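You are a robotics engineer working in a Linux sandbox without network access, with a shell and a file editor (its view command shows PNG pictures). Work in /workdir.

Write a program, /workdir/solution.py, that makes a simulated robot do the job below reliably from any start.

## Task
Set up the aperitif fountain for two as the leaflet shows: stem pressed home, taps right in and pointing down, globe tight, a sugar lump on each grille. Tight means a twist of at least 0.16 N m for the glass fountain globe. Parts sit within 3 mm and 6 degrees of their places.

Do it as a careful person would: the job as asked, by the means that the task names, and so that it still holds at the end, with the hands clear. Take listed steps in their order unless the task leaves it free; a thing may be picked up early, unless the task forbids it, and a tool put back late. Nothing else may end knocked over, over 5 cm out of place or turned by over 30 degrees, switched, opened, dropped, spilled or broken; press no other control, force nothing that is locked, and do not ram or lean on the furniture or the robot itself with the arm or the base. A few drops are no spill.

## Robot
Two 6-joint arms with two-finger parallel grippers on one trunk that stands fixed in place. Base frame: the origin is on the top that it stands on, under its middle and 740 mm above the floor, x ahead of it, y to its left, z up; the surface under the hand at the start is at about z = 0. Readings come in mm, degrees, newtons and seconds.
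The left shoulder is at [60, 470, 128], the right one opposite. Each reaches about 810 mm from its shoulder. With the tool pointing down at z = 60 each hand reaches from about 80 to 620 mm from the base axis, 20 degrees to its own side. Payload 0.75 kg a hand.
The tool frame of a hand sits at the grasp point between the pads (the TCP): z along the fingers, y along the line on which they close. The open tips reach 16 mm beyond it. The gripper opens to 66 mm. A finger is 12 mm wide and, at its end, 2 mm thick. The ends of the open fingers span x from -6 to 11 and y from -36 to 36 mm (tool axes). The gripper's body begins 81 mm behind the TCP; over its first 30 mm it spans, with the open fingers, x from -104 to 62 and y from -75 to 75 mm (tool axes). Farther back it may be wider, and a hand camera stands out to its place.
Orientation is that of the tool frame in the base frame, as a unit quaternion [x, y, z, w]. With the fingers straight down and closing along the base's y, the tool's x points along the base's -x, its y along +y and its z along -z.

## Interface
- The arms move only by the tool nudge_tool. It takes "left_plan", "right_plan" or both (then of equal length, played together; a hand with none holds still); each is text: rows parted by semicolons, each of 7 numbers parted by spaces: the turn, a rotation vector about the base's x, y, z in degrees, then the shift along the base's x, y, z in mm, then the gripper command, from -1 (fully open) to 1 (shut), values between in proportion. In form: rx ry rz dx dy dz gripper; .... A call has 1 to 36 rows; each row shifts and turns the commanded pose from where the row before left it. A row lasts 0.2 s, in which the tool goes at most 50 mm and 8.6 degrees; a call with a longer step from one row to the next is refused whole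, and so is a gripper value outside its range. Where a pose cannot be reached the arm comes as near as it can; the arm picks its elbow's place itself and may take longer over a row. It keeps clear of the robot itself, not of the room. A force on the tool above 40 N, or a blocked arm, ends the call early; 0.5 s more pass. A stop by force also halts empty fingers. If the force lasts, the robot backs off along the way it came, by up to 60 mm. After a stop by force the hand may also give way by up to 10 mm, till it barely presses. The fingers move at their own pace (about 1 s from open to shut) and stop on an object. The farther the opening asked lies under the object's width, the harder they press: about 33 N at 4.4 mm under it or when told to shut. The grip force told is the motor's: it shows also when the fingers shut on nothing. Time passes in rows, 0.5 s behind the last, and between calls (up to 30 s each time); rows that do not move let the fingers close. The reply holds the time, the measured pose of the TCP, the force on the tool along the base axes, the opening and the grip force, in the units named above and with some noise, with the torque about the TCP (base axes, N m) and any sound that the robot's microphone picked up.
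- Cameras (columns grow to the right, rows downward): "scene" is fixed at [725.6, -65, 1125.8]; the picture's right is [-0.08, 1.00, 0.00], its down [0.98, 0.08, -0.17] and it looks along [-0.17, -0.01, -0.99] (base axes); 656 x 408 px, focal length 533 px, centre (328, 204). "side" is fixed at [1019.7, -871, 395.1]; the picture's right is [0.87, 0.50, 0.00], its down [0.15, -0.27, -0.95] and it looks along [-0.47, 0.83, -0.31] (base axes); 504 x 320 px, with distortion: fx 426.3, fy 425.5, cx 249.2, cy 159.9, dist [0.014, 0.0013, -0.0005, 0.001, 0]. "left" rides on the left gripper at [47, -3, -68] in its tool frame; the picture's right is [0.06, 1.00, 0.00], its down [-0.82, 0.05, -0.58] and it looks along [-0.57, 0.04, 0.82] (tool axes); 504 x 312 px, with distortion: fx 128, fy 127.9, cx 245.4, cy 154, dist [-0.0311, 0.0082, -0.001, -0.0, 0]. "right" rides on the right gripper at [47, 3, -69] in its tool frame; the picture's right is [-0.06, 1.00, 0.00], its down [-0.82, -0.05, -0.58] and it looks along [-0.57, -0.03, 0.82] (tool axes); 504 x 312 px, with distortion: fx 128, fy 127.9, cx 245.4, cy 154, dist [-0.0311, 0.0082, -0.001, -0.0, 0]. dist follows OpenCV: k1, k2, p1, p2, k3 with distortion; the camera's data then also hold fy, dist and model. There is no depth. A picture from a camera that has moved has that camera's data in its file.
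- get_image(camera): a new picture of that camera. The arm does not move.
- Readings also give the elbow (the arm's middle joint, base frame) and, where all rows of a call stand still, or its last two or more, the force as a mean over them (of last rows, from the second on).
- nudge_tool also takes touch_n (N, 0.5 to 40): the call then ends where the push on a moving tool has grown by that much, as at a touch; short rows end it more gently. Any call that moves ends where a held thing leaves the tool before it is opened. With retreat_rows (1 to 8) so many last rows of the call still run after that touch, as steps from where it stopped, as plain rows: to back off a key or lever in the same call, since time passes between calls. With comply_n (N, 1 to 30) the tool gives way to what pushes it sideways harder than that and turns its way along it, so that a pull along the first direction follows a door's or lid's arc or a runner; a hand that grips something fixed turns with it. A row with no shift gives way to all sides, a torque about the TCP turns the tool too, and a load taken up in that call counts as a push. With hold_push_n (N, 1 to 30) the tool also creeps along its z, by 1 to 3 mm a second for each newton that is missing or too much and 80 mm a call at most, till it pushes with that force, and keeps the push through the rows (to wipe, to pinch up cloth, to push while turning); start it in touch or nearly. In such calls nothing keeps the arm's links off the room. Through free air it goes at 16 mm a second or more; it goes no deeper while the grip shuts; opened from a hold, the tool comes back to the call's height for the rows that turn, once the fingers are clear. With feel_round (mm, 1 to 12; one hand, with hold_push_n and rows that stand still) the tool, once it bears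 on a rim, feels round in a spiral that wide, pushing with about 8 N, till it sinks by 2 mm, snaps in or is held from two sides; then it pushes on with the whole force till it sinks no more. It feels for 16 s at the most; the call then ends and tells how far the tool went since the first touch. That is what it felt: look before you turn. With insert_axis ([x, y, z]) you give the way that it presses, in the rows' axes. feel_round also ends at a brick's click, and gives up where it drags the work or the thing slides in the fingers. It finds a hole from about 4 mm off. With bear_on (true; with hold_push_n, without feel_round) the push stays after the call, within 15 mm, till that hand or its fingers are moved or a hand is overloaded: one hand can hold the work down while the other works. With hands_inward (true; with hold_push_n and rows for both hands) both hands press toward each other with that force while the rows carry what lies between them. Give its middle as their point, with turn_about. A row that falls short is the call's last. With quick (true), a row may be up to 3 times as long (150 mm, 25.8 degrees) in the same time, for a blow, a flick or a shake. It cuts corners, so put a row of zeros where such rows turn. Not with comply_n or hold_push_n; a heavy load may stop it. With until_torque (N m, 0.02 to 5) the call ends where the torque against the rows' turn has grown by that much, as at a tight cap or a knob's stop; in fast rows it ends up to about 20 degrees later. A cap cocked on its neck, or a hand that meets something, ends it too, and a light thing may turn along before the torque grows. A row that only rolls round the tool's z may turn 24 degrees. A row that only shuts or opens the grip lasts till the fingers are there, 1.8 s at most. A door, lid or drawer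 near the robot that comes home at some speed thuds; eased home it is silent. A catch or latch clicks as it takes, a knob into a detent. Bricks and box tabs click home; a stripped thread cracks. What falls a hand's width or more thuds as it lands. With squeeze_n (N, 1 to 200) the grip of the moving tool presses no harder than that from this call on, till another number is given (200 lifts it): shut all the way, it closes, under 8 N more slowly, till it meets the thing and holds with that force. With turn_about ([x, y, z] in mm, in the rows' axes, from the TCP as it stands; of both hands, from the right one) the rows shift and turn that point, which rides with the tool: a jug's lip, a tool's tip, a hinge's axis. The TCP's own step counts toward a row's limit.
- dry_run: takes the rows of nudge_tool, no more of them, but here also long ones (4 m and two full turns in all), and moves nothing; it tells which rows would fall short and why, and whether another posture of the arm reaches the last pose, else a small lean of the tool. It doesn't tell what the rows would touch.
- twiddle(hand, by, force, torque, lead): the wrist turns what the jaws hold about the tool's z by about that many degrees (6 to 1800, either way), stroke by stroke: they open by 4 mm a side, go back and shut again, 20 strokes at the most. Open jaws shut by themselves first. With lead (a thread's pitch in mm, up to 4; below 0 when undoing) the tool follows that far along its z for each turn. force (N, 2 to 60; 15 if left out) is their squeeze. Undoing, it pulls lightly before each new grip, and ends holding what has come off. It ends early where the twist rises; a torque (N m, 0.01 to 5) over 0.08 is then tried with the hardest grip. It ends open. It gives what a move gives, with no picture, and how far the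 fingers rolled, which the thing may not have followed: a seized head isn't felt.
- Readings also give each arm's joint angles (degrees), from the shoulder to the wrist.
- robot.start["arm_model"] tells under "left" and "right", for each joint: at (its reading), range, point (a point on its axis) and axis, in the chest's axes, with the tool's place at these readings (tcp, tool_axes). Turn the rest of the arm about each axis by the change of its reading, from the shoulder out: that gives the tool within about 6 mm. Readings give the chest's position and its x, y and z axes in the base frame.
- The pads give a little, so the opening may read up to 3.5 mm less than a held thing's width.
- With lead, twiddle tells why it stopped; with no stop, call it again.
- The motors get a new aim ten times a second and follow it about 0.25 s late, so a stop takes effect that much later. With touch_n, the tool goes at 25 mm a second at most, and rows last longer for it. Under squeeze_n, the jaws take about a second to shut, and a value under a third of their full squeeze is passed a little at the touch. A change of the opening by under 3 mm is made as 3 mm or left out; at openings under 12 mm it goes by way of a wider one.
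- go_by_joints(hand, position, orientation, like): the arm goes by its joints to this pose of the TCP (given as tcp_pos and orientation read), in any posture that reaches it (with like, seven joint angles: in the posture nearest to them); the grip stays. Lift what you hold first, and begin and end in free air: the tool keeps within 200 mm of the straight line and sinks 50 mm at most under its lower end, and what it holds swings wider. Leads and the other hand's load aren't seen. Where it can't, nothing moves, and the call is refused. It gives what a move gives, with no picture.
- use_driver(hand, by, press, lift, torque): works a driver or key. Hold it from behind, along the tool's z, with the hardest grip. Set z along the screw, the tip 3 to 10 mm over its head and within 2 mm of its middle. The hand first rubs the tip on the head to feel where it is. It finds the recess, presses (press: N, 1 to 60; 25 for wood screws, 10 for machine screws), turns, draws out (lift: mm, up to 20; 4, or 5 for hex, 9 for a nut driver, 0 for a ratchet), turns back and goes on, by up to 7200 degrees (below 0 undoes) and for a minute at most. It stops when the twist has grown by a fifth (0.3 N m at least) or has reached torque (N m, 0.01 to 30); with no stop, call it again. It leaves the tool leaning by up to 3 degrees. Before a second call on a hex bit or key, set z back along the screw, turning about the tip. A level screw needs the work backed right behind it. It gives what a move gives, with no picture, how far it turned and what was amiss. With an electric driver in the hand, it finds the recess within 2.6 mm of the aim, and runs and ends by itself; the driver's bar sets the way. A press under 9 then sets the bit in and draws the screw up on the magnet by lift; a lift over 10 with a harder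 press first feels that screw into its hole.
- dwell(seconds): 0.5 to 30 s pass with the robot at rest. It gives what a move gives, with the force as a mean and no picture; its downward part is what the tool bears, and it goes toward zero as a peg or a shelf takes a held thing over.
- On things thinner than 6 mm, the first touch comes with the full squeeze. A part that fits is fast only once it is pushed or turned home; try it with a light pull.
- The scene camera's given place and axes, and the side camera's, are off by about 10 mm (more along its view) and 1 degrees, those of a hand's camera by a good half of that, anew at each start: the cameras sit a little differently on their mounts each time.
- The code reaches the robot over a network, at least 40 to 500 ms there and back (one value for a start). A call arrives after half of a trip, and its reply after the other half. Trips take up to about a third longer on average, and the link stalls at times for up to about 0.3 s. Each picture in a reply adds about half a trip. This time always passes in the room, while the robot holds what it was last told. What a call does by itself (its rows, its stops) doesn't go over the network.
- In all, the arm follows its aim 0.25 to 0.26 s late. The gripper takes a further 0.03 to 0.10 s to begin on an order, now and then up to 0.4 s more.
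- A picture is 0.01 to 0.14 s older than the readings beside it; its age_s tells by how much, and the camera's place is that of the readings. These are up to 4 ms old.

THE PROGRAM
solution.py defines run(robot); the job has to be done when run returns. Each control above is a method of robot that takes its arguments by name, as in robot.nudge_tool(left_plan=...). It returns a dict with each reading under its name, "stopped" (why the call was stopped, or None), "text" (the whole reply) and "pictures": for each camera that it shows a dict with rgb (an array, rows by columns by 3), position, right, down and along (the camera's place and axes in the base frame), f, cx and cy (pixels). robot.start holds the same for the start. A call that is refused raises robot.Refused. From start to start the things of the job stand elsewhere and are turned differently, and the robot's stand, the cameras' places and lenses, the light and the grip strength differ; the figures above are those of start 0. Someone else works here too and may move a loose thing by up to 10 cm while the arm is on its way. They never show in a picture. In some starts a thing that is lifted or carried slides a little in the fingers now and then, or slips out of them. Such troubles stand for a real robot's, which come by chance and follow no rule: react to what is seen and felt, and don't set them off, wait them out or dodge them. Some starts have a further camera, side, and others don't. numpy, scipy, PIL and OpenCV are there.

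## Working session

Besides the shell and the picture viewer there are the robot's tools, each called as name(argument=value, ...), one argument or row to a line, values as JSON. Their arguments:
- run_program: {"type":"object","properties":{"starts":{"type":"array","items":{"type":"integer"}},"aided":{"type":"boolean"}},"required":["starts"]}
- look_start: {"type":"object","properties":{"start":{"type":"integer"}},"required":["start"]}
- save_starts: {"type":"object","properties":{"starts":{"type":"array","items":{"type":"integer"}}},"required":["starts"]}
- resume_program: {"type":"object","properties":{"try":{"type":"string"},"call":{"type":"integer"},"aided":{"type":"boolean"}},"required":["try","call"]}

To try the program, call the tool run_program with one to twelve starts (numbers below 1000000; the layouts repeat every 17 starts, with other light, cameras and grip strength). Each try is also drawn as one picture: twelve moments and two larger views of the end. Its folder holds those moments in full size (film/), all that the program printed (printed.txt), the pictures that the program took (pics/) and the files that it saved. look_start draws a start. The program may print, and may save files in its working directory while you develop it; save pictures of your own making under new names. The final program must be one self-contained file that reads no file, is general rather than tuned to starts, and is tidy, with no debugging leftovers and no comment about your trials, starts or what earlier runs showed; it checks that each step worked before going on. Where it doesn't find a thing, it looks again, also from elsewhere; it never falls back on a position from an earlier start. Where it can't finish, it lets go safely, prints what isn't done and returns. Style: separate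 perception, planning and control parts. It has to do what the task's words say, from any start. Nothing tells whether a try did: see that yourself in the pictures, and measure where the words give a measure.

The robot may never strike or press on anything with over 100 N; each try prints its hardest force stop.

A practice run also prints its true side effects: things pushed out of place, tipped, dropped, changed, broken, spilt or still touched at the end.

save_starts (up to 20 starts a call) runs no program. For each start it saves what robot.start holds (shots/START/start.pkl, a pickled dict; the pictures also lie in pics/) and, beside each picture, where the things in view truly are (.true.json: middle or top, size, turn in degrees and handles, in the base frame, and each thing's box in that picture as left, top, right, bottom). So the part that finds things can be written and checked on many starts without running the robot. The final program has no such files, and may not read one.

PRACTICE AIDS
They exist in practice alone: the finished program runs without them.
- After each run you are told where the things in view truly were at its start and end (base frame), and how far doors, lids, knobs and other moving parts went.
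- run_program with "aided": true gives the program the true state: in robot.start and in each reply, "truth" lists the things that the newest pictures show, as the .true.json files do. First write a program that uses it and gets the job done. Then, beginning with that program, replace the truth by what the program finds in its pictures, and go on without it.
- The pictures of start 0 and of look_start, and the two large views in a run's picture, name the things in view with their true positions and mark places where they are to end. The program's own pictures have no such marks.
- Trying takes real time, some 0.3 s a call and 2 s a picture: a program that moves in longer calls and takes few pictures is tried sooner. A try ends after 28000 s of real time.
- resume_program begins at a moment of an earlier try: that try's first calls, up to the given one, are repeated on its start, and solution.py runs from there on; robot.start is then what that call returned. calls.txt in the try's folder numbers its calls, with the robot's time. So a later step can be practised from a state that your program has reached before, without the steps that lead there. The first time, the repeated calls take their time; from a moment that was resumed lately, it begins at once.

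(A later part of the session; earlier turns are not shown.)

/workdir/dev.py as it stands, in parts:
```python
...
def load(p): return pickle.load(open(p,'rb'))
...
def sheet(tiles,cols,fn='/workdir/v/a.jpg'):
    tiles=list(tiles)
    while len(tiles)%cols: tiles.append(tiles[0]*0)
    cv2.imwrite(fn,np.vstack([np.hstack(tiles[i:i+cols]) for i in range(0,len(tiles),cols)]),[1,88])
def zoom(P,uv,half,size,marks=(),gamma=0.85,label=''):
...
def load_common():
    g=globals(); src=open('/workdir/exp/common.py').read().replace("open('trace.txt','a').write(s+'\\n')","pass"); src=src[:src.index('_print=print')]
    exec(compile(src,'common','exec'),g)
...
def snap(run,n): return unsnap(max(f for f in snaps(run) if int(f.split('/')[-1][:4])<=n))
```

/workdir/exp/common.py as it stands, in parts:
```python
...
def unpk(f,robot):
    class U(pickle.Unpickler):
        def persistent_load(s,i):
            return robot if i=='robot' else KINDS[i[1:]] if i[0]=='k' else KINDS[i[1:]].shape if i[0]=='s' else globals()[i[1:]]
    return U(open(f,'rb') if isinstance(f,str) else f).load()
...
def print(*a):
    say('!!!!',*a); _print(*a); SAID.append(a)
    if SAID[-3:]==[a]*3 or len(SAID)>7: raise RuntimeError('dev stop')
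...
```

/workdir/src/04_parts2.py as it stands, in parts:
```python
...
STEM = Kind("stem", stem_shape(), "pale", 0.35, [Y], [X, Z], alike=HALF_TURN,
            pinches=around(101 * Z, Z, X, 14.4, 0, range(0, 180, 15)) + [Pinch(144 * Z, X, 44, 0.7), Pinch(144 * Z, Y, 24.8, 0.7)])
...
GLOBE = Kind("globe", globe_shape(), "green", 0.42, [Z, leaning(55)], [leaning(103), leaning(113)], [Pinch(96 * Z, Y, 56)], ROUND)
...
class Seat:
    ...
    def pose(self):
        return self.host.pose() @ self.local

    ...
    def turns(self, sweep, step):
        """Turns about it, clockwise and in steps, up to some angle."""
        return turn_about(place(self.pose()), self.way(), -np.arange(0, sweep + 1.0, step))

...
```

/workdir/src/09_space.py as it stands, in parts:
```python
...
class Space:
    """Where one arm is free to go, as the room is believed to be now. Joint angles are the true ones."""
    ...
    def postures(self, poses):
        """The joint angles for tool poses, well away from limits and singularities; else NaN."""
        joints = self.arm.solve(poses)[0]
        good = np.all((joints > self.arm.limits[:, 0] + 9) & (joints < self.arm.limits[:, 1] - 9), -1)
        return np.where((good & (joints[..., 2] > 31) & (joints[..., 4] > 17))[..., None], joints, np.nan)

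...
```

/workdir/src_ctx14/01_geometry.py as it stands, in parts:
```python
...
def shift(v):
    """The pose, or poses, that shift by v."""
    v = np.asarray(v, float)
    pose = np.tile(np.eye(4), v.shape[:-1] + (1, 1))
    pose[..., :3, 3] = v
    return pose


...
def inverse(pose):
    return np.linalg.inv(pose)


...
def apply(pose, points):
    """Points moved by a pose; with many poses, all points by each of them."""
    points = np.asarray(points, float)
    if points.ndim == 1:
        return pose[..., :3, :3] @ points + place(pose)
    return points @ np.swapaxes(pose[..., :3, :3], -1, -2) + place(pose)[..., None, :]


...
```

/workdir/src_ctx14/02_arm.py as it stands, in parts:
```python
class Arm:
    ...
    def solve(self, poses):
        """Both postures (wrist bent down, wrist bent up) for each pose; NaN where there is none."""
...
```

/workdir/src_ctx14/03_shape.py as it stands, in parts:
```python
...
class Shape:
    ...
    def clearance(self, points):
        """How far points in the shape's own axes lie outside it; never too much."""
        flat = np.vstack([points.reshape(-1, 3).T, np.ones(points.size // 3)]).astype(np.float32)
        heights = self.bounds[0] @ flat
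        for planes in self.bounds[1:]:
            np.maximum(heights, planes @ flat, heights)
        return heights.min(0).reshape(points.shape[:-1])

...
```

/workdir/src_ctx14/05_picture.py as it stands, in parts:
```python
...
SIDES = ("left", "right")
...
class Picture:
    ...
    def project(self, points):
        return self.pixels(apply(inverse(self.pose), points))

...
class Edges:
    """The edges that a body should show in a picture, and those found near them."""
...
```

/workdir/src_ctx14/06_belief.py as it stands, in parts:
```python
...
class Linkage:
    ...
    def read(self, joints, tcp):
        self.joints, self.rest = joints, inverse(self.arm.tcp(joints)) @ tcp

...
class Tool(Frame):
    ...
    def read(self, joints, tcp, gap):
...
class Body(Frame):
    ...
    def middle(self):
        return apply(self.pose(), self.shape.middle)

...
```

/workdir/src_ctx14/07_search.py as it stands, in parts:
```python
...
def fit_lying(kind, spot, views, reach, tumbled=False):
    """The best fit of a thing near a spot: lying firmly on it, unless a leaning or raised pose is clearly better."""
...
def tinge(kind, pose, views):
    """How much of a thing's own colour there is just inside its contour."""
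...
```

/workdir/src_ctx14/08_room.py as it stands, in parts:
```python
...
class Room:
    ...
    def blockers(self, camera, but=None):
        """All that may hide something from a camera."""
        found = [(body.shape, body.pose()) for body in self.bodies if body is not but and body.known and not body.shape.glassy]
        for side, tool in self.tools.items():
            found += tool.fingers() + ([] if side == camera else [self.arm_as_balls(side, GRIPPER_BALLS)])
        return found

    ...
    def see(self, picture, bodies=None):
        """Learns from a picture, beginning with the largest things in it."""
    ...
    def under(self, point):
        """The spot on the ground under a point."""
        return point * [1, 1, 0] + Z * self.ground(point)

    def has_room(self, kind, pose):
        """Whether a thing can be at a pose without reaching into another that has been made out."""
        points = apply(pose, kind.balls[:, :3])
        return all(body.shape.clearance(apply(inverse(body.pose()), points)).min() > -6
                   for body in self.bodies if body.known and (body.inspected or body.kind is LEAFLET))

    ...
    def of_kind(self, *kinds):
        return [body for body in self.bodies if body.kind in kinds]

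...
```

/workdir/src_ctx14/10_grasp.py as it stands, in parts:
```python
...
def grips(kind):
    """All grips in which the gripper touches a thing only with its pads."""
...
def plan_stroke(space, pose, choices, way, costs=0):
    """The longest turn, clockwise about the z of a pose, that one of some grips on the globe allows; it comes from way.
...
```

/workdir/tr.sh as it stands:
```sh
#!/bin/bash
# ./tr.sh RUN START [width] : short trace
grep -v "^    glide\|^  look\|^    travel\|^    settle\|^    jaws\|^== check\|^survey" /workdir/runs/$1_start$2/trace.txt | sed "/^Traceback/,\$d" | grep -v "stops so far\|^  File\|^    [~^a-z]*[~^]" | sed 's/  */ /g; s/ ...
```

```bash
cd /workdir && ./tr.sh 037 116 190 | awk '/CONFIRM.*tap/{c++} c>=2' | grep -v "^ *slow" | head -30; echo =====;  ./tr.sh 037 118 190 | head -12;  ./tr.sh 037 118 190 | awk '/choose globe/{c++} c>=1' | grep -v "^ *slow" | head -40; echo ====; ./tr.sh 037 108 190 | head -24
```

```text
CONFIRM 457 tap True [ 0.9 -0.3 -0. -0. 0.9 -1.2] [519, 62, 159] 71 2 plinth [506, 22, 19] -105.00
 fit 462 key True 0.54 [633, -437, 23] -8 0 est [ 630.61 -441.05 22.02] 169.89 1.18
 fit 467 key True 0.53 [524, 385, 23] -52 0 est [527.54 380.57 21.19] 117.92 17.74
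choose key right cost 0.39 width 27 tilt 60.22 xup -0.87
lifted 481 key [ 0.1 -3.8 -0.6 2.8 -2. 0. ] 0.51 [633, -438, 68] -8 2 est [ 631.74 -437.14 66.72] -10.25 5.93
 measured 488 [482, -43, 204] -105 5 est [482.27 -45.2 203.56] -108.25 1.93
 measured 493 [484, -45, 198] -105 5 est [484.89 -46.9 197.53] -108.63 2.13
 pressed 497 left -1.29 push 0 
 pressed 507 left -0.24 push 10 
home 507 [ 0.77 0.6 -5.24 0.31 0.32 -0.38] False
 REFIT 510 key [ 4.4 -0.7 2.5 -0.5 19.7 2.4]
!!!! Trouble: the key has turned in the fingers.
 REFIT 516 key [ -7.6 0.5 -6.1 0.7 -19.2 -0.3]
!!!! Trouble: the key has turned in the fingers.
!!!! Trouble: there is no room for the key.
!!!! Trouble: there is no room for the key.
!!!! Trouble: there is no room for the key.
=====
 slow plan_plinth 6s
drag right 0.17 [-40. 0. -90.]
!!!! Trouble: the right hand cannot reach that far.
 slow plan_plinth 4s
drag right 0.12 [-20. 0. -45.]
dragged [ 1.75 -0.79 -1.42] [488, -10, 19] 107 0 est [496.68 -10.78 19.56] 106.56 0.11
 slow plan_plinth 7s
 slow fit_lying 4s
 fit 66 stem True 0.58 [469, 161, 19] -117 88 est [474.87 162.5 20.13] -117.33 88.49
 fit 66 tap True 0.55 [523, 307, 18] 146 15 est [530.55 309. 17.89] 148.02 15.47
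choose stem left cost 1.65 width 14.40 tilt 30 xup -0.50
lifted 74 stem [ 0.6 0. -0.1 0.3 0.7 -1.8] 0.46 [468, 163, 59] -118 87 est [474.66 163.97 59.15] -117.82 87.68
choose globe right cost 0 width 56 tilt 59.89 xup 0.87
lifted 701 globe [ 0. -0.9 0.3 0.1 -0. -0. ] 0.39 [436, -239, 100] 102 1 est [ 443.54 -241.33 102.08] 22.25 0.56
 measured 708 [489, -10, 254] -97 0 est [496.35 -10.58 254.26] 106.36 0.06
 measured 714 [490, -10, 245] -96 1 est [497.14 -10.43 245.44] 106.45 0.61
 pressed 716 left -0.63 push 0 
 pressed 718 left 10.62 push 1.50 
home 718 [ 0.21 -0.33 5.62 -0.27 -0.62 0.24] False
 measured 721 [490, -11, 234] -97 0 est [497.01 -11.4 233.89] 106.44 0.22
inside 721 [-0.21 0.36 5.41 -0.11 -0.01 0.53]
stroke 726 [0.1 0.12 0.12 0.11] gap 53.70 h 5.48 [490, -11, 234] -97 [490, -10, 19] 106.00
CONFIRM 731 globe False [-0.2 0.3 5.1 0. -0. -0.2] [489, -11, 233] -133 0 plinth [490, -10, 19] 106.00
stroke 750 [ 0.1 0.12 0.04 0.08 -0.03 0.01 0.07 0.05 0.05 0.08] gap 65.80 h 6.26 [489, -11, 233] -133 [490, -10, 19] 106.00
stroke 768 [0.13 0.12 0.1 0.11 0.05 0.07 0.11 0.11 0.11 0.13] gap 54.60 h 5.94 [489, -11, 233] -118 [490, -10, 19] 106.00
stroke 786 [0.09 0.12 0.07 0.07 0.05 0.04 0.04 0.11 0.1 0.11] gap 54.10 h 5.05 [489, -10, 233] 170 [490, -10, 19] 106.00
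stroke 804 [0.11 0.18 0.12 0.1 0.09 0.01 0.01 0.06 0.1 0.15] gap 54.70 h 4.74 [490, -9, 233] 100 [490, -10, 19] 106.00
stroke 822 [0.09 0.11 0.11 0.08 0.09 0.02 0.04 0.11 0.1 0.11] gap 54.10 h 4.40 [491, -9, 233] 49 [490, -10, 19] 106.00
stroke 842 [0.13 0.13 0.08 0.12 0. 0.06 0.08 0.12 0.13 0.13] gap 55.30 h 4.44 [491, -11, 232] -23 [490, -10, 19] 106.00
stroke 860 [0.13 0.08 0.07 0.12 0.09 0.06 0.11 0.1 0.1 0.13] gap 55.10 h 4.01 [490, -12, 232] -81 [490, -10, 19] 106.00
stroke 879 [0.11 0.11 0.12 0.1 0.09 0.05 0.12 0.13 0.08 0.1 ] gap 54.70 h 3.94 [488, -11, 232] -153 [490, -10, 19] 106.00
stroke 900 [0.17 0.14 0.11 0.09 0.07 0.06 0.11 0.11 0.1 0.15] gap 54.70 h 3.12 [489, -9, 231] 132 [490, -11, 19] 106.00
stroke 921 [0.12 0.12 0.12 0.1 0.07 0.06 0.07 0.14 0.09 0.13] gap 55.30 h 2.42 [490, -9, 231] 65 [490, -11, 19] 106.00
stroke 939 [0.11 0.13 0.13 0.12 0.07 0.09 0.06 0.08 0.12 0.14] gap 54.10 h 2.47 [491, -11, 230] -15 [490, -10, 19] 106.00
stroke 959 [0.1 0.1 0.09 0.11 0.08 0.06 0.08 0.13 0.14 0.14] gap 54.10 h 2.26 [489, -12, 230] -101 [490, -10, 19] 106.00
stroke 977 [0.19 0.13 0.13 0.04 0.05 0.06 0.04 0.1 0.12 0.13] gap 54.10 h 1.97 [488, -10, 230] 170 [490, -10, 19] 106.00
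stroke 997 [0.11 0.14 0.09 0.13 0.06 0.07 0.08 0.1 0.13 0.14] gap 54.10 h 1.05 [490, -9, 229] 81 [490, -10, 19] 106.00
!!!! Trouble: the right hand cannot reach that far.
stroke 1029 [0.13 0.08 0.06 0.06 0.02 0.05 0.06 0.07 0.08 0.06] gap 66 h 1.60 [491, -11, 229] -8 [490, -11, 19] 106.00
!!!! Trouble: the right hand cannot reach that far.
====
 slow plan_plinth 6s
drag left 0.14 [-100. 0. 15.]
dragged [-1.51 -2.26 -0.88] [447, 59, 19] 22 0 est [443.46 58. 18.79] 21.43 0.05
 slow plan_plinth 6s
 slow fit_lying 21s
 fit 32 stem False None [377, 409, 19] -129 95 est [377.63 411.13 23.11] -129.99 95.31
 slow fit_lying 19s
 fit 36 stem False None [377, 409, 19] -129 95 est [378.57 410.9 25.51] -79.79 83.23
 slow fit_lying 20s
 fit 42 stem False None [377, 409, 19] -129 95 est [355.74 435.88 30.59] 11.22 96.94
 slow fit_lying 21s
 fit 46 stem False None [377, 409, 19] -129 95 est [394.82 408.15 26.29] -105.56 90.14
 slow fit_lying 19s
 fit 52 stem False None [377, 409, 19] -129 95 est [285.55 245.28 17.33] 6.86 89.55
 slow fit_lying 19s
 fit 57 stem False None [377, 409, 19] -129 95 est [189.82 238.76 22.79] -75.94 105.87
 slow fit_lying 20s
 fit 65 stem False None [377, 409, 19] -129 95 est [ 665.9 -317.71 15.95] 110.60 90.08
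 slow fit_lying 19s
 fit 69 stem False None [377, 409, 19] -129 95 est [ 667.89 -456.09 34.1 ] 11.61 93.05
 slow fit_lying 17s
 fit 77 stem False None [377, 409, 19] -129 95 est [405.63 363.34 21.89] -177.98 89.20
 slow fit_lying 18s
 fit 81 stem False None [377, 409, 19] -129 95 est [384.82 468.05 23.12] -67.97 104.40
```

```bash
cd /workdir && awk '/stroke 977/{f=1} f' runs/037_start118/trace.txt | sed '/^Traceback/,$d' | sed 's/  */ /g' | cut -c1-190 | head -60; grep -B12 "cannot reach" runs/037_start118/trace.txt | head -30 | sed 's/  */ /g' | cut -c1-190
```

```text
stroke 977 [0.19 0.13 0.13 0.04 0.05 0.06 0.04 0.1 0.12 0.13] gap 54.10 h 1.97 [488.0, -10.0, 230.0] 170.00 [490.0, -10.0, 19.0] 106.00
 jaws 978 (66.0,) gap 66.00 grip 0.00
 look 979 left board:0.50 plinth:0.67 grille:0.67 grille:0.59 stem:0.39 globe:0.54 tap:0.68 tap:0.19 glass:0.05 glass:0.33 lump:0.79 key:0.31 key:0.44 (1.0s)
 look 982 right board:0.45 globe:0.49 tap:0.38 key:0.29 (0.8s)
 glide 983 r miss [ 0.1 -0.7 -2.1 -0.3 0.1 0.1] push 0.00 F [5.7 3.7 1.9] T [-0.03 0.04 0.07] gap 66.00 sur [-0.01 -0.34 -0.19 0.03 -0.08 0.37]
 settle 985 r 1.3 [ 0. -0.3 1.2 -0. -0.1 -0. ]
 jaws 986 (0, 13.0) gap 54.20 grip 12.80
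stroke 997 [0.11 0.14 0.09 0.13 0.06 0.07 0.08 0.1 0.13 0.14] gap 54.10 h 1.05 [490.0, -9.0, 229.0] 81.00 [490.0, -10.0, 19.0] 106.00
 jaws 998 (66.0,) gap 66.00 grip 0.00
 look 999 left board:0.48 plinth:0.68 grille:0.68 grille:0.54 stem:0.36 globe:0.53 tap:0.69 tap:0.16 glass:0.10 glass:0.51 lump:0.80 key:0.34 key:0.40 (1.3s)
 look 1002 right board:0.45 globe:0.51 tap:0.35 key:0.33 (1.0s)
 glide 1003 r miss [ 0.6 -0.9 -1.4 -0. -0.1 0. ] push 0.00 F [-1.3 -0.9 0.5] T [ 0.02 -0.07 -0.08] gap 66.00 sur [-0.04 0.09 0.01 0.16 -0.07 0.11]
 settle 1005 r 1.0 [ 0.2 -0.8 -0.7 -0. 0.2 -0.2]
 jaws 1006 (0, 13.0) gap 54.40 grip 11.30
!!!! Trouble: the right hand cannot reach that far.
== checkpoint 1006 recover
 jaws 1009 (66.0,) gap 66.00 grip 0.10
 glide 1010 r miss [-0.1 -0.7 -0.7 0.1 0.1 -0.2] push 0.00 F [8.4 3.4 2.1] T [ 0.04 -0.09 -0.12] gap 66.00 sur [-0.1 -0.99 -0.26 -0.06 0.42 0.05]
 travel 1011 l q [ -0. -20. 100. 0. 90. -0.] miss 
 travel 1012 r q [ -0. -20. 100. -0. 89. -0.] miss 
 look 1013 scene board:0.73 board:0.72 plinth:0.61 grille:0.55 grille:0.61 stem:0.38 globe:0.59 tap:0.49 tap:0.44 (1.2s)
== checkpoint 1013 next
 travel 1014 r q [ 26. 33. 48. 63. 75. -70.] miss [-0.3 -1.2 -0.3 0. -0. -0.1]
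 travel 1015 l q [25. 26. 75. 67. 62. 2.] miss 
 look 1016 left board:0.54 plinth:0.66 grille:0.65 grille:0.50 stem:0.37 globe:0.53 tap:0.66 tap:0.12 glass:0.07 glass:0.30 lump:0.79 key:0.25 key:0.41 (1.2s)
 look 1017 right board:0.56 globe:0.58 tap:0.30 key:0.30 (1.0s)
 glide 1018 r miss [ 0.3 -0.6 0.2 -0.1 0.3 -0.2] push 0.00 F [-5.8 -2.4 -2.2] T [-0.02 -0.01 0.01] gap 66.00 sur [ 0.1 0.47 -0.04 0.05 -0.3 -0.19]
 settle 1018 r 0.7 [ 0.3 -0.6 0.2 -0.1 0.3 -0.2]
stroke 1029 [0.13 0.08 0.06 0.06 0.02 0.05 0.06 0.07 0.08 0.06] gap 66.00 h 1.60 [491.0, -11.0, 229.0] -8.00 [490.0, -11.0, 19.0] 106.00
 jaws 1030 (66.0,) gap 66.00 grip 0.10
 look 1031 left board:0.50 plinth:0.67 grille:0.66 grille:0.56 stem:0.41 globe:0.50 tap:0.68 tap:0.16 glass:0.09 glass:0.47 lump:0.79 key:0.28 key:0.44 (1.1s)
 look 1034 right board:0.47 globe:0.59 tap:0.37 key:0.31 (0.9s)
 glide 1035 r miss [ 0.5 0.1 -2.5 -0.1 0.1 0.3] push 0.00 F [2.4 1.3 1.9] T [-0.08 0.02 0.08] gap 66.00 sur [ 0.14 0.3 0.32 0.05 -0.31 0.08]
 settle 1036 r 0.9 [-0.5 -0.5 0.6 -0.2 0.1 0.4]
 jaws 1037 (0, 13.0) gap 54.20 grip 11.20
!!!! Trouble: the right hand cannot reach that far.
 settle 13 r 0.7 [-0.5 0.7 -1. -0.1 -0.3 -0.2]
 glide 14 r miss [ 0.3 1.3 1.4 0. 0. -0.2] push 0.00 F [-3. -1. 0.1] T [-0.03 0.02 0.04] gap 49.00 sur [ 0.11 0.61 -0.22 -0.16 0.01 -0.01]
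 settle 16 r 0.7 [-0.3 0.1 0.6 0.2 0.2 0. ]
 jaws 17 (0, 200) gap 33.80 grip 33.00
 glide 18 r miss [-0.3 0.2 -0.2 0.4 -0.7 1.1] push 1.19 F [ 9.4 2.9 -6.4] T [-0.02 -0.07 0.75] gap 34.30 sur [ 0.25 -1.7 0.85 -0.01 -0.87 1.06]
 look 19 right plinth:0.36 (3.1s)
 glide 20 r miss [-0.2 0.7 0.5 -0.1 -0.9 1. ] push 1.17 F [ 7.3 2.5 -5.9] T [0.15 0.06 0.71] gap 34.70 sur [ 0.27 -1.53 0.98 0.66 -0.87 0.58]
 look 21 right plinth:0.42 (2.8s)
 glide 22 r miss [-0.4 0.3 1.3 -0.1 -0.7 0.8] push 1.12 F [ 6.1 2.5 -6.1] T [0.21 0.11 0.73] gap 34.90 sur [ 0.22 -1.25 0.64 0.52 -0.54 0.49]
 look 23 right plinth:0.44 stem:0.54 (2.0s)
 glide 24 r miss [-0.4 1.7 2. 0. -0.9 1.2] push 1.05 F [ 8.5 5.1 -6.2] T [ 0.05 -0.09 0.42] gap 35.20 sur [ 0.26 -1.37 0.74 1.67 -0.99 -0.54]
 look 25 right plinth:0.47 stem:0.35 (2.3s)
!!!! Trouble: the right hand cannot reach that far.
--
 look 979 left board:0.50 plinth:0.67 grille:0.67 grille:0.59 stem:0.39 globe:0.54 tap:0.68 tap:0.19 glass:0.05 glass:0.33 lump:0.79 key:0.31 key:0.44 (1.0s)
 look 982 right board:0.45 globe:0.49 tap:0.38 key:0.29 (0.8s)
 glide 983 r miss [ 0.1 -0.7 -2.1 -0.3 0.1 0.1] push 0.00 F [5.7 3.7 1.9] T [-0.03 0.04 0.07] gap 66.00 sur [-0.01 -0.34 -0.19 0.03 -0.08 0.37]
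 settle 985 r 1.3 [ 0. -0.3 1.2 -0. -0.1 -0. ]
 jaws 986 (0, 13.0) gap 54.20 grip 12.80
stroke 997 [0.11 0.14 0.09 0.13 0.06 0.07 0.08 0.1 0.13 0.14] gap 54.10 h 1.05 [490.0, -9.0, 229.0] 81.00 [490.0, -10.0, 19.0] 106.00
 jaws 998 (66.0,) gap 66.00 grip 0.00
 look 999 left board:0.48 plinth:0.68 grille:0.68 grille:0.54 stem:0.36 globe:0.53 tap:0.69 tap:0.16 glass:0.10 glass:0.51 lump:0.80 key:0.34 key:0.40 (1.3s)
 look 1002 right board:0.45 globe:0.51 tap:0.35 key:0.33 (1.0s)
 glide 1003 r miss [ 0.6 -0.9 -1.4 -0. -0.1 0. ] push 0.00 F [-1.3 -0.9 0.5] T [ 0.02 -0.07 -0.08] gap 66.00 sur [-0.04 0.09 0.01 0.16 -0.07 0.11]
 settle 1005 r 1.0 [ 0.2 -0.8 -0.7 -0. 0.2 -0.2]
 jaws 1006 (0, 13.0) gap 54.40 grip 11.30
!!!! Trouble: the right hand cannot reach that far.
--
 travel 1015 l q [25. 26. 75. 67. 62. 2.] miss 
 look 1016 left board:0.54 plinth:0.66 grille:0.65 grille:0.50 stem:0.37 globe:0.53 tap:0.66 tap:0.12 glass:0.07 glass:0.30 lump:0.79 key:0.25 key:0.41 (1.2s)
```

```bash
cd /workdir && export OMP_NUM_THREADS=1 && cat src/02_arm.py; cat > q2.py <<'E'
exec(open('/workdir/dev.py').read()); load_common()
n,w=unpk('runs/037_start118/ck/1013_next.pkl',None)
room=w.room; globe=room.of_kind(GLOBE)[0]; seat=w.seats[-1]
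at, choices = seat.pose() @ shift(3 * Z), grips(GLOBE)
for side in SIDES:
    sp=Space(room, side, [globe], alone=True)
    grip,sweep=plan_stroke(sp, at, choices.poses, 0 * Z, choices.costs)
    print(side,sweep); print(sp.postures(seat.turns(sweep,9)@at@grip).round(0))
    for h in (3,1.5,0): print(sp.arm.solve(seat.turns(sweep,3)[-3:]@seat.pose()@shift(h*Z)@grip)[0].round(0))
log=load('runs/037_start118/log.pkl')
for n,name,k,r in log:
    if n in (1006,1007,1028,1029,1037,1038,1039): print(n,name,str(k)[:100],r['right_joint angles'],r['text'][-300:] if n in(1007,1038) else '')
E
python3 q2.py
```

```text
class Arm:
    """The six joints of one arm: waist, shoulder, elbow, forearm roll, wrist pitch, wrist roll."""

    def __init__(self, start, hand):
        model = start["arm_model"][hand]
        used = [i for i, axis in enumerate(model["axis"]) if norm(axis) > 0]
        points = np.array(model["point"])[used] + start["chest position"]
        tcp = np.add(model["tcp"], start["chest position"])
        self.hand = hand
        self.sense = np.sign(model["axis"][0][2])
        self.limits = np.array(model["range"])[used]
        self.shoulder = points[1]
        self.upper, self.fore = norm(points[2] - points[1]), norm(points[4] - points[2])
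        self.tool = norm(tcp - points[4])
        self.bend = angle_between(points[2] - points[1], Z) - model["at"][used[1]]

    def links(self, q):
        """The poses of the six links, each on its joint's axis, and of the TCP."""
        q = np.moveaxis(np.asarray(q, float), -1, 0)
        waist = shift(self.shoulder) @ turn(Z, self.sense * q[0])
        upper = waist @ turn(Y, q[1] + self.bend)
        elbow = upper @ shift(Z * self.upper) @ turn(Y, q[2] - self.bend)
        fore = elbow @ shift(Z * self.fore) @ turn(Z, self.sense * q[3])
        wrist = fore @ turn(Y, q[4])
        hand = wrist @ turn(Z, self.sense * q[5])
        return waist, upper, elbow, fore, wrist, hand, hand @ shift(Z * self.tool)

    def tcp(self, q):
        return self.links(q)[-1]

    def joint_twists(self, q):
        """The motion of space for one degree of each joint, as columns."""
        axes = (self.sense * Z, Y, Y, self.sense * Z, Y, self.sense * Z)
        spins = np.array([link[:3, :3] @ axis for link, axis in zip(self.links(q), axes)])
        origins = np.array([place(link) for link in self.links(q)[:6]])
        return np.hstack([np.cross(origins, spins), spins]).T * RAD

    def solve(self, poses):
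        """Both postures (wrist bent down, wrist bent up) for each pose; NaN where there is none."""
        wrist = place(poses) - poses[..., :3, 2] * self.tool - self.shoulder
        span = norm(wrist)
        reached = span < self.upper + self.fore
        slope = angle_between(wrist, Z)

        def corner(near, far):
            return np.arccos(np.clip((near ** 2 + span ** 2 - far ** 2) / (2 * near * span), -1, 1)) / RAD

        waist = heading(wrist)
        shoulder = slope - corner(self.upper, self.fore) - self.bend
        forearm = slope + corner(self.fore, self.upper)
        m = np.swapaxes(turn(Z, waist) @ turn(Y, forearm), -1, -2) @ poses
        postures = []
        for side in (1, -1):
            pitch = side * np.arccos(np.clip(m[..., 2, 2], -1, 1)) / RAD
            roll = np.arctan2(side * m[..., 1, 2], side * m[..., 0, 2]) / RAD
            spin = np.arctan2(side * m[..., 2, 1], -side * m[..., 2, 0]) / RAD
            q = np.stack([self.sense * waist, shoulder, forearm - shoulder,
                          self.sense * roll, pitch, self.sense * spin], -1)
            inside = reached & np.all((q > self.limits[:, 0]) & (q < self.limits[:, 1]), -1)
            postures.append(np.where(inside[..., None], q, np.nan))
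        return np.stack(postures)

    def nearest(self, poses, like):
        """For each pose the posture that is nearest to like."""
        both = self.solve(poses)
        apart = np.nan_to_num(np.abs(both - like).sum(-1), nan=np.inf)
        return np.where((apart[0] <= apart[1])[..., None], both[0], both[1])


left 72
[[ 58.  30.  56. -44.  49.  53.]
 [ 55.  26.  62. -36.  40.  42.]
 [ 52.  24.  66. -22.  33.  26.]
 [ 49.  23.  67.  -2.  30.   3.]
 [ 46.  24.  66.  18.  32. -21.]
 [ 42.  26.  63.  33.  38. -39.]
 [ 40.  29.  58.  42.  47. -51.]
 [ 37.  34.  50.  48.  58. -58.]
 [ 35.  42.  36.  51.  70. -61.]]
[[ 37.  36.  46.  49.  61. -60.]
 [ 36.  39.  41.  50.  65. -60.]
 [ 35.  42.  36.  51.  70. -61.]]
[[ 37.  36.  46.  49.  61. -60.]
 [ 36.  38.  42.  50.  65. -61.]
 [ 35.  41.  37.  51.  69. -61.]]
[[ 37.  36.  47.  49.  61. -60.]
 [ 36.  38.  42.  50.  65. -61.]
 [ 35.  41.  37.  51.  69. -62.]]
right 96
[[ 32.  37.  44.  54.  71. -67.]
 [ 33.  30.  56.  52.  59. -64.]
 [ 36.  25.  64.  48.  49. -58.]
 [ 38.  22.  69.  41.  39. -48.]
 [ 41.  20.  73.  28.  31. -32.]
 [ 45.  19.  74.   7.  27.  -8.]
 [ 48.  19.  74. -16.  28.  19.]
 [ 52.  20.  72. -33.  34.  40.]
 [ 55.  23.  67. -43.  43.  53.]
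 [ 57.  27.  61. -49.  53.  61.]
 [ 59.  33.  51. -52.  64.  66.]]
[[ 59.  33.  51. -52.  64.  66.]
 [ 60.  35.  47. -53.  68.  67.]
 [ 60.  38.  43. -54.  72.  67.]]
[[ 59.  33.  52. -52.  64.  66.]
 [ 60.  35.  48. -53.  68.  67.]
 [ 60.  38.  43. -54.  72.  68.]]
[[ 59.  33.  52. -53.  64.  67.]
 [ 60.  35.  48. -53.  68.  67.]
 [ 60.  38.  43. -54.  72.  68.]]
1006 nudge_tool {'right_plan': '-0.0000 -0.0000 0.0000 0.0000 0.0000 0.0000 1.0000', 'squeeze_n': 13.0} [29.4, 36.9, 0.0, 44.1, 62.3, 72.4, -68.6] 
1007 nudge_tool {'left_plan': '-0.0793 -0.0986 0.0820 0.5989 0.2809 1.2775 0.3576; -0.0793 -0.0986 0.0819 0.5954 0.2 [29.4, 36.8, 0.0, 44.1, 62.2, 72.4, -68.6] ger_gap: 54.4
right_gripper_force: 11.3
right_joint angles: [29.4, 36.8, 0.0, 44.1, 62.2, 72.4, -68.6]
right_elbow: [258.1, -357.9, 332.1]
left joints allow a turn about the tool's z of: [170.0, -170.0]
chest position: [0.1, 0.1, 128.1]
chest axes: [[1.0, 0.0, 0.0], [0.0, 1.0, 0.0], [0.0, 0.0, 1.0]]
1028 nudge_tool {'right_plan': '0.1753 -0.2621 0.1279 0.4082 -1.0120 -0.4447 -1.0000; -0.2069 0.2153 -1.1099 -0.1775 [56.9, 31.5, 0.0, 53.2, -44.7, 64.2, 65.6] 
1029 nudge_tool {'right_plan': '0.4510 -0.3923 0.2215 -0.4923 -2.0587 5.0834 -1.0000; 0.4497 -0.3922 0.2227 -0.5481  [56.9, 31.5, 0.0, 53.4, -44.9, 63.9, 65.7] 
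1037 nudge_tool {'right_plan': '-0.0000 0.0000 0.0000 0.0000 0.0000 0.0000 1.0000', 'squeeze_n': 13.0} [29.4, 37.0, 0.0, 43.8, 62.2, 72.7, -68.7] 
```

```bash
cd /workdir && grep -n "nearest(" src/*.py; sed -n 1,200p runs/037_start108/trace.txt | grep -B8 "fit 32 " | sed 's/  */ /g' | cut -c1-190; ./tr.sh 037 108 190 | grep "fit .* stem" | tail -3; cat src/07_search.py src/07_search2.py; sed -n '/def has_room/,/^$/p' src/08_room.py
```

```text
src/02_arm.py:63:    def nearest(self, poses, like):
src/08_room.py:24:            finer = tool.parent.arm.nearest(tcp, joints)
src/11_hand.py:142:        path = self.arm.nearest(inverse(self.linkage.stand) @ poses @ inverse(self.linkage.rest @ self.tool.local), like)
== checkpoint 28 next
 slow plan_plinth 6s
== checkpoint 28 next
 travel 29 l q [ 28. 4. 104. -18. 83. -55.] miss 
 look 30 left board:0.65 board:0.65 plinth:0.59 tap:0.61 (2.3s)
 travel 31 l q [-18. 30. 84. 30. 107. -78.] miss 
 look 32 left board:0.43 board:0.61 plinth:0.52 glass:0.16 key:0.53 (2.9s)
 slow fit_lying 21s
 fit 32 stem False None [377.0, 409.0, 19.0] -129.00 95 est [377.63 411.13 23.11] -129.99 95.31
 fit 96 stem False None [377, 409, 19] -129 95 est [ 614.47 -360.49 15.12] -143.14 89.53
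 fit 100 stem False None [377, 409, 19] -129 95 est [ 577.16 -391.01 13.02] 63.03 88.06
 fit 106 stem True 0.55 [377, 409, 19] -129 95 est [376.51 408.65 20.62] -129.20 94.84


def lying_poses(kind, step, ups=None):
    """Ways in which a thing can lie with its middle over the origin, on the plane z = 0."""
    poses = []
    for up in ups or kind.ups:
        upright = inverse(frame(np.zeros(3), up, X if abs(unit(up)[0]) < 0.7 else Z)) @ shift(-kind.shape.middle)
        upright = shift(-Z * apply(upright, kind.shape.hull)[:, 2].min()) @ upright
        same = angle_between(kind.alike[:, :3, :3] @ up, up) < 1
        poses.extend(turn(Z, np.arange(0, 360 / same.sum(), step if same.sum() < 5 else 360)) @ upright)
    return poses


def fitness(edges, pixels, spread):
    """How well edges at those pixels agree with the picture's edges and with what stands out in it."""
    picture, rim = edges.picture, edges.contours
    inner, outer = (sample(picture.standout, pixels[..., rim, :] + s * edges.normals[rim]) for s in (-1.5, 2))
    return edges.layer.respond(pixels, edges.normals, spread).mean(-1) + (inner - outer).sum(-1) / max(rim.sum(), 1)


# How far a fit may stray from its first pose.
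FREE, FIRM, SPUN, STILL = np.array([[6, 6, 5, 14, 14, 14], [6, 6, 1, 0.6, 0.6, 14], [0.8, 0.8, 0.5, 0.7, 0.7, 8], [0.2] * 6])


def polish(kind, pose, views, spread=FREE):
    """Fits a pose to the edges in several views: pairs of a picture and what may hide things in it.

    Gives the pose, the share of edges that match, and a score to compare fits by.
    """
    middle, first = shift(kind.shape.middle), pose
    prior = np.diag(spread ** -2)
    for reach, width in ((6, 3), (4, 2), (3, 1.2), (2, 0.8)):
        seen = [Edges(picture, kind.shape, pose, blockers) for picture, blockers in views]
        seen = [edges.search(reach) for edges in seen if edges.count > 5]
        for _ in range(2):
            information, pull, steps = prior, -prior @ difference(pose @ middle, first @ middle), twists(pose @ middle)
            for more, further in (edges.information(pose, width) for edges in seen):
                information, pull = information + steps.T @ more @ steps, pull + steps.T @ further
            pose = nudged(pose @ middle, np.linalg.solve(information, pull)) @ inverse(middle)
    if not seen:
        return pose, 0, 0
    shares = unit([min(edges.count, 80) for edges in seen]) ** 2
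    match = shares @ [edges.match(pose) for edges in seen]
    score = shares @ [fitness(edges, edges.picture.project(apply(pose, edges.local)), 0) for edges in seen]
    return pose, match, match + score / 2


def best_fit(kind, poses, shifts, views, count=8, spread=FREE):
    """The best fit of a thing that is near one of some poses, shifted by one of some shifts."""
    guesses = []
    for pose in poses:
        scores = np.zeros(len(shifts))
        for picture, blockers in views:
            edges = Edges(picture, kind.shape, pose, blockers, spacing=3)
            if edges.count > 5:
                scores += fitness(edges, picture.project(apply(pose, edges.local) + shifts[:, None]), 1)
        guesses.append((scores.max(), shift(shifts[scores.argmax()]) @ pose))
    chosen = []
    for _, pose in sorted(guesses, key=lambda guess: -guess[0]):
        if len(chosen) < count and all(distance(pose @ kind.alike, other)[1].min() > 20 for other in chosen):
            chosen.append(pose)
    return max((polish(kind, pose, views, spread) for pose in chosen), key=lambda fit: fit[2])


def fit_lying(kind, spot, views, reach, tumbled=False):
    """The best fit of a thing near a spot: lying firmly on it, unless a leaning or raised pose is clearly better."""
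    def fit(ups, heights, count, spread):
        poses = shift(spot) @ lying_poses(kind, 8 if kind.shape.radius > 60 else 15, ups)
        steps = np.arange(-reach, reach + 1, 3)
        return best_fit(kind, poses, np.array(list(itertools.product(steps, steps, heights))), views, count, spread)

    firm, free = fit(kind.rests, [0], 4, FIRM), fit(kind.ups, [0, 4, 9], 8, FREE)
    best = firm if firm[2] > free[2] - 0.04 else free
    if tumbled and best[1] < kind.least_match + 0.15:
        anyhow = fit(kind.leanings, [0, 6], 12, FREE)
        best = best if best[2] > anyhow[2] - 0.06 else anyhow
    return best


def tinge(kind, pose, views):
    """How much of a thing's own colour there is just inside its contour."""
    hues = []
    for picture, blockers in views:
        edges = Edges(picture, kind.shape, pose, blockers)
        hues.extend(sample(picture.hues[kind.colour], edges.pixels - 2 * edges.normals)[edges.contours] if edges.count else [])
    return np.mean(hues or 0)


def slid(pose, toward, pinch, roll):
    """A pose moved toward another as far as the pads allow, whose pose is pinch: by sliding, turning, and rolling."""
    slip = difference(inverse(pinch) @ toward @ inverse(pose) @ pinch, np.eye(4))
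    rolling = np.concatenate([np.zeros(3), (inverse(pinch) @ pose)[:3, :3] @ roll])
    return pinch @ nudged(np.eye(4), slip * [1, 0, 1, 0, 1, 0] + rolling * (rolling @ slip)) @ inverse(pinch) @ pose


def fit_held(part, pinch, roll, views):
    """The best fit of a thing that may have slid, turned and rolled between the pads, whose pose is pinch."""
    steps, rolls = np.arange(-10, 10.1, 1.25), np.arange(-16, 17, 8) if roll.any() else [0]
    rolled = turn_about(place(pinch), part.pose()[:3, :3] @ roll, rolls) @ part.pose()
    poses = (turn_about(place(pinch), pinch[:3, 1], np.arange(-66, 67, 6))[:, None] @ rolled).reshape(-1, 4, 4)
    return best_fit(part.kind, poses, np.array(list(itertools.product(steps, [0], steps))) @ pinch[:3, :3].T, views, 4)


CELL = 3.0
GRID = np.stack(np.meshgrid(np.arange(-90, 810, CELL), np.arange(-720, 720, CELL), 0, indexing="ij"), -1)[:, :, 0]


def from_above(picture, image, height):
    """An image in a picture's pixels as seen from straight above, at some height; zero out of view."""
    pixels = picture.project(GRID + height * Z)
    return sample(image.astype(np.float32), pixels) * picture.inside(pixels, 1)


def stencil(shape, pose, line):
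    """A filter that responds to a shape's outline as seen along a line, and not to what is round it."""
    halo = 2 + int(shape.radius / 40)
    half = int(shape.radius * norm(line / line[2]) / CELL) + halo + 2
    inside = np.zeros((2 * half + 1,) * 2, np.uint8)
    for corners in shape.corners:
        points = (corners - shape.middle) @ pose[:3, :3].T
        cells = (points - points[:, 2:] * line / line[2])[:, 1::-1] / CELL + half
        cv2.fillConvexPoly(inside, cv2.convexHull((cells * 16).round().astype(np.int32)), 1, shift=4)
    ring = cv2.dilate(inside, disc(halo + 1)) - cv2.dilate(inside, disc(1))
    return (inside / inside.sum() - ring / ring.sum()).astype(np.float32) / 2


def likely_poses(kind, picture, evidence, allowed, poses=None, line=-Z):
    """The few places where a thing's outline best fits evidence from -1 to 1, as scores and poses."""
    poses = poses or lying_poses(kind, min(20, 700 / kind.shape.radius))
    heights = [round(apply(pose, kind.shape.middle)[2]) + 4 for pose in poses]
    charts = {height: from_above(picture, evidence, height) for height in set(heights)}
    best, which = np.zeros(allowed.shape, np.float32), np.zeros(allowed.shape, int)
    for i, (pose, height) in enumerate(zip(poses, heights)):
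        scores = cv2.filter2D(charts[height], -1, stencil(kind.shape, pose, line), borderType=cv2.BORDER_CONSTANT)
        which[scores > best] = i
        best = np.maximum(best, scores)
    best *= allowed
    found = []
    while len(found) < 4 and best.max() > 0.1:
        cell = np.unravel_index(best.argmax(), best.shape)
        found.append((best[cell], shift(GRID[cell]) @ poses[which[cell]]))
        best[norm(GRID - GRID[cell]) < kind.shape.radius + 8] = 0
    return found
    def has_room(self, kind, pose):
        """Whether a thing can be at a pose without reaching into another that has been made out."""
        points = apply(pose, kind.balls[:, :3])
        return all(body.shape.clearance(apply(inverse(body.pose()), points)).min() > -6
                   for body in self.bodies if body.known and (body.inspected or body.kind is LEAFLET))
```

```bash
cd /workdir && export OMP_NUM_THREADS=1 && cat src/08_room.py; cat > q3.py <<'E'
exec(open('/workdir/dev.py').read()); load_common()
views=[];tiles=[]
for n in (30,32):
    room,P,T=snap('037_start108',n); room.see(P); views.append((P,room.blockers(P.camera)))
part=room.of_kind(STEM)[0]; print(part.middle())
pose,match,_=fit_lying(STEM,room.under(part.middle()),views,12,True)
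print(apply(pose,STEM.shape.middle),match,tinge(STEM,pose,views),room.has_room(STEM,pose))
pts=apply(pose,STEM.balls[:,:3])
for b in room.bodies:
    if b.known: print(b.kind.name,b.inspected,b.shape.clearance(apply(inverse(b.pose()),pts)).min())
for P,bl in views:
    tiles.append(zoom(P,P.project(part.middle()),110,600,[(Edges(P,STEM.shape,pose,bl).pixels,(0,0,255))]))
sheet(tiles,2)
E
python3 q3.py
```

```text
ROUGHLY_FLAT = [30, 30, 0.1, 0.05, 0.05, 2]     # how unsure the first pose of a thing is that lies flat on the table


class Room:
    """What is known of the hands, the cameras and the things on the table."""

    def __init__(self, start):
        self.belief = Belief()
        self.tools = {side: Tool(self.belief, Arm(start, side)) for side in SIDES}
        self.cameras = {"scene": Frame(self.belief, camera_pose(start["pictures"]["scene"]), [10, 10, 16, 1, 1, 1])}
        for side, tool in self.tools.items():
            mount = inverse(read_tcp(start, side)) @ camera_pose(start["pictures"][side])
            self.cameras[side] = Frame(self.belief, mount, [6, 6, 6, 0.5, 0.5, 0.5], tool)
        self.jaws = Body(self.belief, Kind("finger", FINGERS[1], "dark"), np.eye(4), np.zeros(6))
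        self.bodies, self.clutter, self.front = [], [], None
        self.suspect = []   # balls round spots where something may lie that has not been made out
        self.read(start)

    def read(self, reply):
        for side, tool in self.tools.items():
            joints, tcp = np.delete(reply[side + "_joint angles"], 2), read_tcp(reply, side)
            finer = tool.parent.arm.nearest(tcp, joints)
            if np.abs(finer - joints).max() < 0.25:
                joints = (joints + finer) / 2
            tool.read(joints, tcp, reply[side + "_finger_gap"])

    def add(self, kind, pose, sigma):
        self.bodies.append(Body(self.belief, kind, pose, sigma))
        return self.bodies[-1]

    def arm_as_balls(self, side, at_tool):
        linkage = self.tools[side].parent
        centres, radii, _ = arm_balls(linkage.arm, linkage.joints + linkage.offsets, at_tool)
        return Balls(apply(linkage.stand, centres), radii), np.eye(4)

    def blockers(self, camera, but=None):
        """All that may hide something from a camera."""
        found = [(body.shape, body.pose()) for body in self.bodies if body is not but and body.known and not body.shape.glassy]
        for side, tool in self.tools.items():
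            found += tool.fingers() + ([] if side == camera else [self.arm_as_balls(side, GRIPPER_BALLS)])
        return found

    def calibrate_mount(self, picture):
        """Finds where a hand's camera sits, from the dark fingers in its picture."""
        tool, camera = self.tools[picture.camera], self.cameras[picture.camera]
        dark = 1 / (1 + np.exp((picture.rgb.max(2) - 85) / 10))
        for size, spreads in ((4, (8, 8, 5, 5, 3, 3, 2, 2)), (1.6, (3, 3, 2, 2))):
            picture.pose = camera.pose()
            seen = [(Edges(picture, shape, pose, spacing=5), pose) for shape, pose in tool.fingers()]
            points = np.vstack([apply(pose, edges.local[edges.contours]) for edges, pose in seen])
            normals = np.vstack([edges.normals[edges.contours] for edges, _ in seen])

            def score(samples, spread):
                pixels = picture.project(points - size * samples[:, None])
                inner, outer = (sample(blurred(dark, spread), pixels + normals * spread * s) for s in (-1.2, 1.2))
                return (inner - outer).mean(1)

            camera.reset(tool, shift(size * cross_entropy(score, 3, spreads)) @ picture.pose, [1.5] * 3 + [0.45] * 3)
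        matches = []
        for shape, pose in tool.fingers() * 2:
            self.jaws.shape = shape
            self.jaws.reset(tool, pose, [0.15] * 3 + [0.1] * 3)
            matches.append(sight(self.jaws, camera, picture, []) or 0)
        return min(matches[2:]) > self.jaws.kind.least_match

    def see(self, picture, bodies=None):
        """Learns from a picture, beginning with the largest things in it."""
        camera = self.cameras[picture.camera]
        picture.pose = camera.pose()

        def looming(body):
            return picture.focal[0] * body.shape.radius / norm(body.middle() - place(picture.pose))

        for body in sorted(bodies or self.bodies, key=lambda b: (b.kind not in FLAT, -looming(b))):
            body.match = None
            if body.known and body.kind is not LEAFLET and looming(body) > (9 if body.inspected else 13):
                body.match = sight(body, camera, picture, self.blockers(picture.camera, body))
            picture.matches[body] = body.match or 0

    def lay(self, body, pose, sigma):
        """Notes that a thing lies on the table, where it is known as well as the nearest board is."""
        body.reset(self.landmark(place(pose)), pose, sigma, shift(apply(pose, body.shape.middle)))
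        body.known = True

    def landmark(self, point):
        """The nearest board, or else the fixed camera."""
        return min(self.of_kind(*BOARDS), key=lambda board: norm(board.middle() - point), default=self.cameras["scene"])

    def under(self, point):
        """The spot on the ground under a point."""
        return point * [1, 1, 0] + Z * self.ground(point)

    def has_room(self, kind, pose):
        """Whether a thing can be at a pose without reaching into another that has been made out."""
        points = apply(pose, kind.balls[:, :3])
        return all(body.shape.clearance(apply(inverse(body.pose()), points)).min() > -6
                   for body in self.bodies if body.known and (body.inspected or body.kind is LEAFLET))

    def held_by(self, side):
        return next((body for body in self.bodies if body.parent is self.tools[side]), None)

    def of_kind(self, *kinds):
        return [body for body in self.bodies if body.kind in kinds]

    def ground(self, points):
        """The height of the plinth, a board or the table under points."""
        heights = np.zeros(np.shape(points)[:-1])
        for body in self.of_kind(*FLAT):
            half, top = ((125, 60), SLAB) if body.kind is PLINTH else ((145, 135), BOARD_TOP)
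            heights[np.all(np.abs(apply(inverse(body.pose()), points)[..., :2]) < half, -1)] = top
        return heights


class Finder:
    """Seeks things all over the table in one picture, leaving out what is accounted for."""

    def __init__(self, room, picture):
        self.room, self.picture = room, picture
        picture.pose = room.cameras[picture.camera].pose()
        arms = [room.arm_as_balls(side, gripper_balls(tool.gap)) for side, tool in room.tools.items() if side != picture.camera]
        self.hidden = picture.covered(arms, 9) | picture.covered(sum((tool.fingers() for tool in room.tools.values()), []), 4)
        self.views = [(picture, room.blockers(picture.camera))]

    def evidence(self, hue, hidden=-0.6, grounds=BOARDS):
        known = [(body.shape, body.pose()) for body in self.room.bodies if body.known and body.kind not in grounds]
        taken = self.picture.covered(known + self.room.clutter, 2)
        return np.where(self.hidden, hidden, np.where(taken, -0.6, 2 * hue - 1))

    def table_front(self):
        """How far ahead the table reaches."""
        plain = from_above(self.picture, 1 - 2 * np.minimum(2 * self.picture.standout, 1), 0)[:, 40:-40].mean(1)
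        return GRID[np.cumsum(plain * (GRID[:, 0, 0] > 450)).argmax(), 0, 0]

    def table_cells(self):
        return (GRID[..., 0] > 190) & (GRID[..., 0] < self.room.front + 10)

    def on_the_table(self, pose):
        """The pose flat on the table that looks like a given one."""
        return frame(self.picture.on_plane(self.picture.project(place(pose)), 0), Z, pose[:3, 0])

    def flat_things(self, kinds, count):
        """The kinds and poses of large flat things that look alike at first sight, as they do when turned round."""
        found = []
        for score, pose in likely_poses(kinds[0], self.picture, self.evidence(self.picture.hues[kinds[0].colour], 0), self.table_cells()):
            if score > 0.6 and len(found) < count:
                fits = [(kind, *polish(kind, pose @ turn(Z, angle), self.views)) for kind in kinds for angle in range(0, 360, 90)]
                kind, pose, *_ = max(fits, key=lambda fit: fit[-1])
                found.append((kind, self.on_the_table(pose)))
        return found

    def moved(self, body):
        """The pose of a flat thing that may have been pushed over the table by a hand's width."""
        steps = np.arange(-108, 109, 4)
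        blockers = [blocker for blocker in self.views[0][1] if norm(place(blocker[1]) - body.middle()) > 200]
        poses = body.pose() @ turn(Z, np.arange(-30, 31, 3))
        return self.on_the_table(best_fit(body.kind, poses, np.array(list(itertools.product(steps, steps, [0]))), [(self.picture, blockers)], 3)[0])

    def leaflet(self):
        """The pose of the leaflet, which stands between the arms and faces the work."""
        between_the_arms = (GRID[..., 0] < 330) & (np.abs(GRID[..., 1]) < 330)
        facing = [pose for pose in lying_poses(LEAFLET, 2) if pose[0, 0] > 0.8]
        evidence = self.evidence(self.picture.hues["pale"], 0)
        found = likely_poses(LEAFLET, self.picture, evidence, between_the_arms, facing, [200, 0, 130] - place(self.picture.pose))
        return self.on_the_table(polish(LEAFLET, found[0][1], self.views)[0]) if found else None

    def clutter(self):
        """Balls over all that is too large to be a part."""
        unknown = (from_above(self.picture, self.evidence(self.picture.standout), 40) > 0) & (GRID[..., 0] < self.room.front - 40)
        cores = cv2.erode((unknown & self.table_cells()).astype(np.uint8), disc(62 / CELL), borderValue=0)
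        spots = GRID[::8, ::8][(unknown & (cv2.dilate(cores, disc(100 / CELL)) > 0))[::8, ::8]]
        return [(Balls(np.vstack([spots + 25 * Z, spots + 70 * Z]), np.full(2 * len(spots), 28)), np.eye(4))] if len(spots) else []

    def part(self, kind, shunned=(), near=None):
        """The likeliest pose of a part, away from spots where it was sought in vain; None if none is likely."""
        allowed, line = self.table_cells(), -Z
        for spot in shunned:
            allowed &= norm((GRID - spot)[..., :2]) > 22
        if near is not None:
            allowed &= norm((GRID - near)[..., :2]) < 70 + kind.shape.radius
            line = near - place(self.picture.pose)
        hue, grounds = self.picture.hues[kind.colour], BOARDS
        if kind.colour != "pale" and (shunned or near is not None):
            plinth = self.picture.covered([(body.shape, body.pose()) for body in self.room.of_kind(PLINTH)], 2)
            hue, grounds = np.where(plinth, ramp(hue, 0.7, 1), hue), FLAT
        likely = likely_poses(kind, self.picture, self.evidence(hue, grounds=grounds), allowed, line=line)
        best = (0, None)
        for score, pose in likely:
            if score > max(0.3, likely[0][0] - 0.15):
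                pose, _, merit = fit_lying(kind, self.room.under(apply(pose, kind.shape.middle)), self.views, 3)
                best = max(best, ((score + merit / 2) * self.room.has_room(kind, pose), pose), key=lambda found: found[0])
        return best[1]
[377.63 411.13  23.11]
[376.51 410.15  23.56] 0.34827933151980955 0.74196357 True
globe board False 411.30176
stem board False 1.1084843
plinth False 216.60612
leaflet False 217.45065
grille False 153.26065
grille False 577.8706
globe False 462.95688
tap False 24.223572
tap False 507.90356
glass False 158.1395
glass False 408.40955
sugar lump False 202.9505
sugar lump False 703.30975
key False 82.42702
key False 593.0816
```

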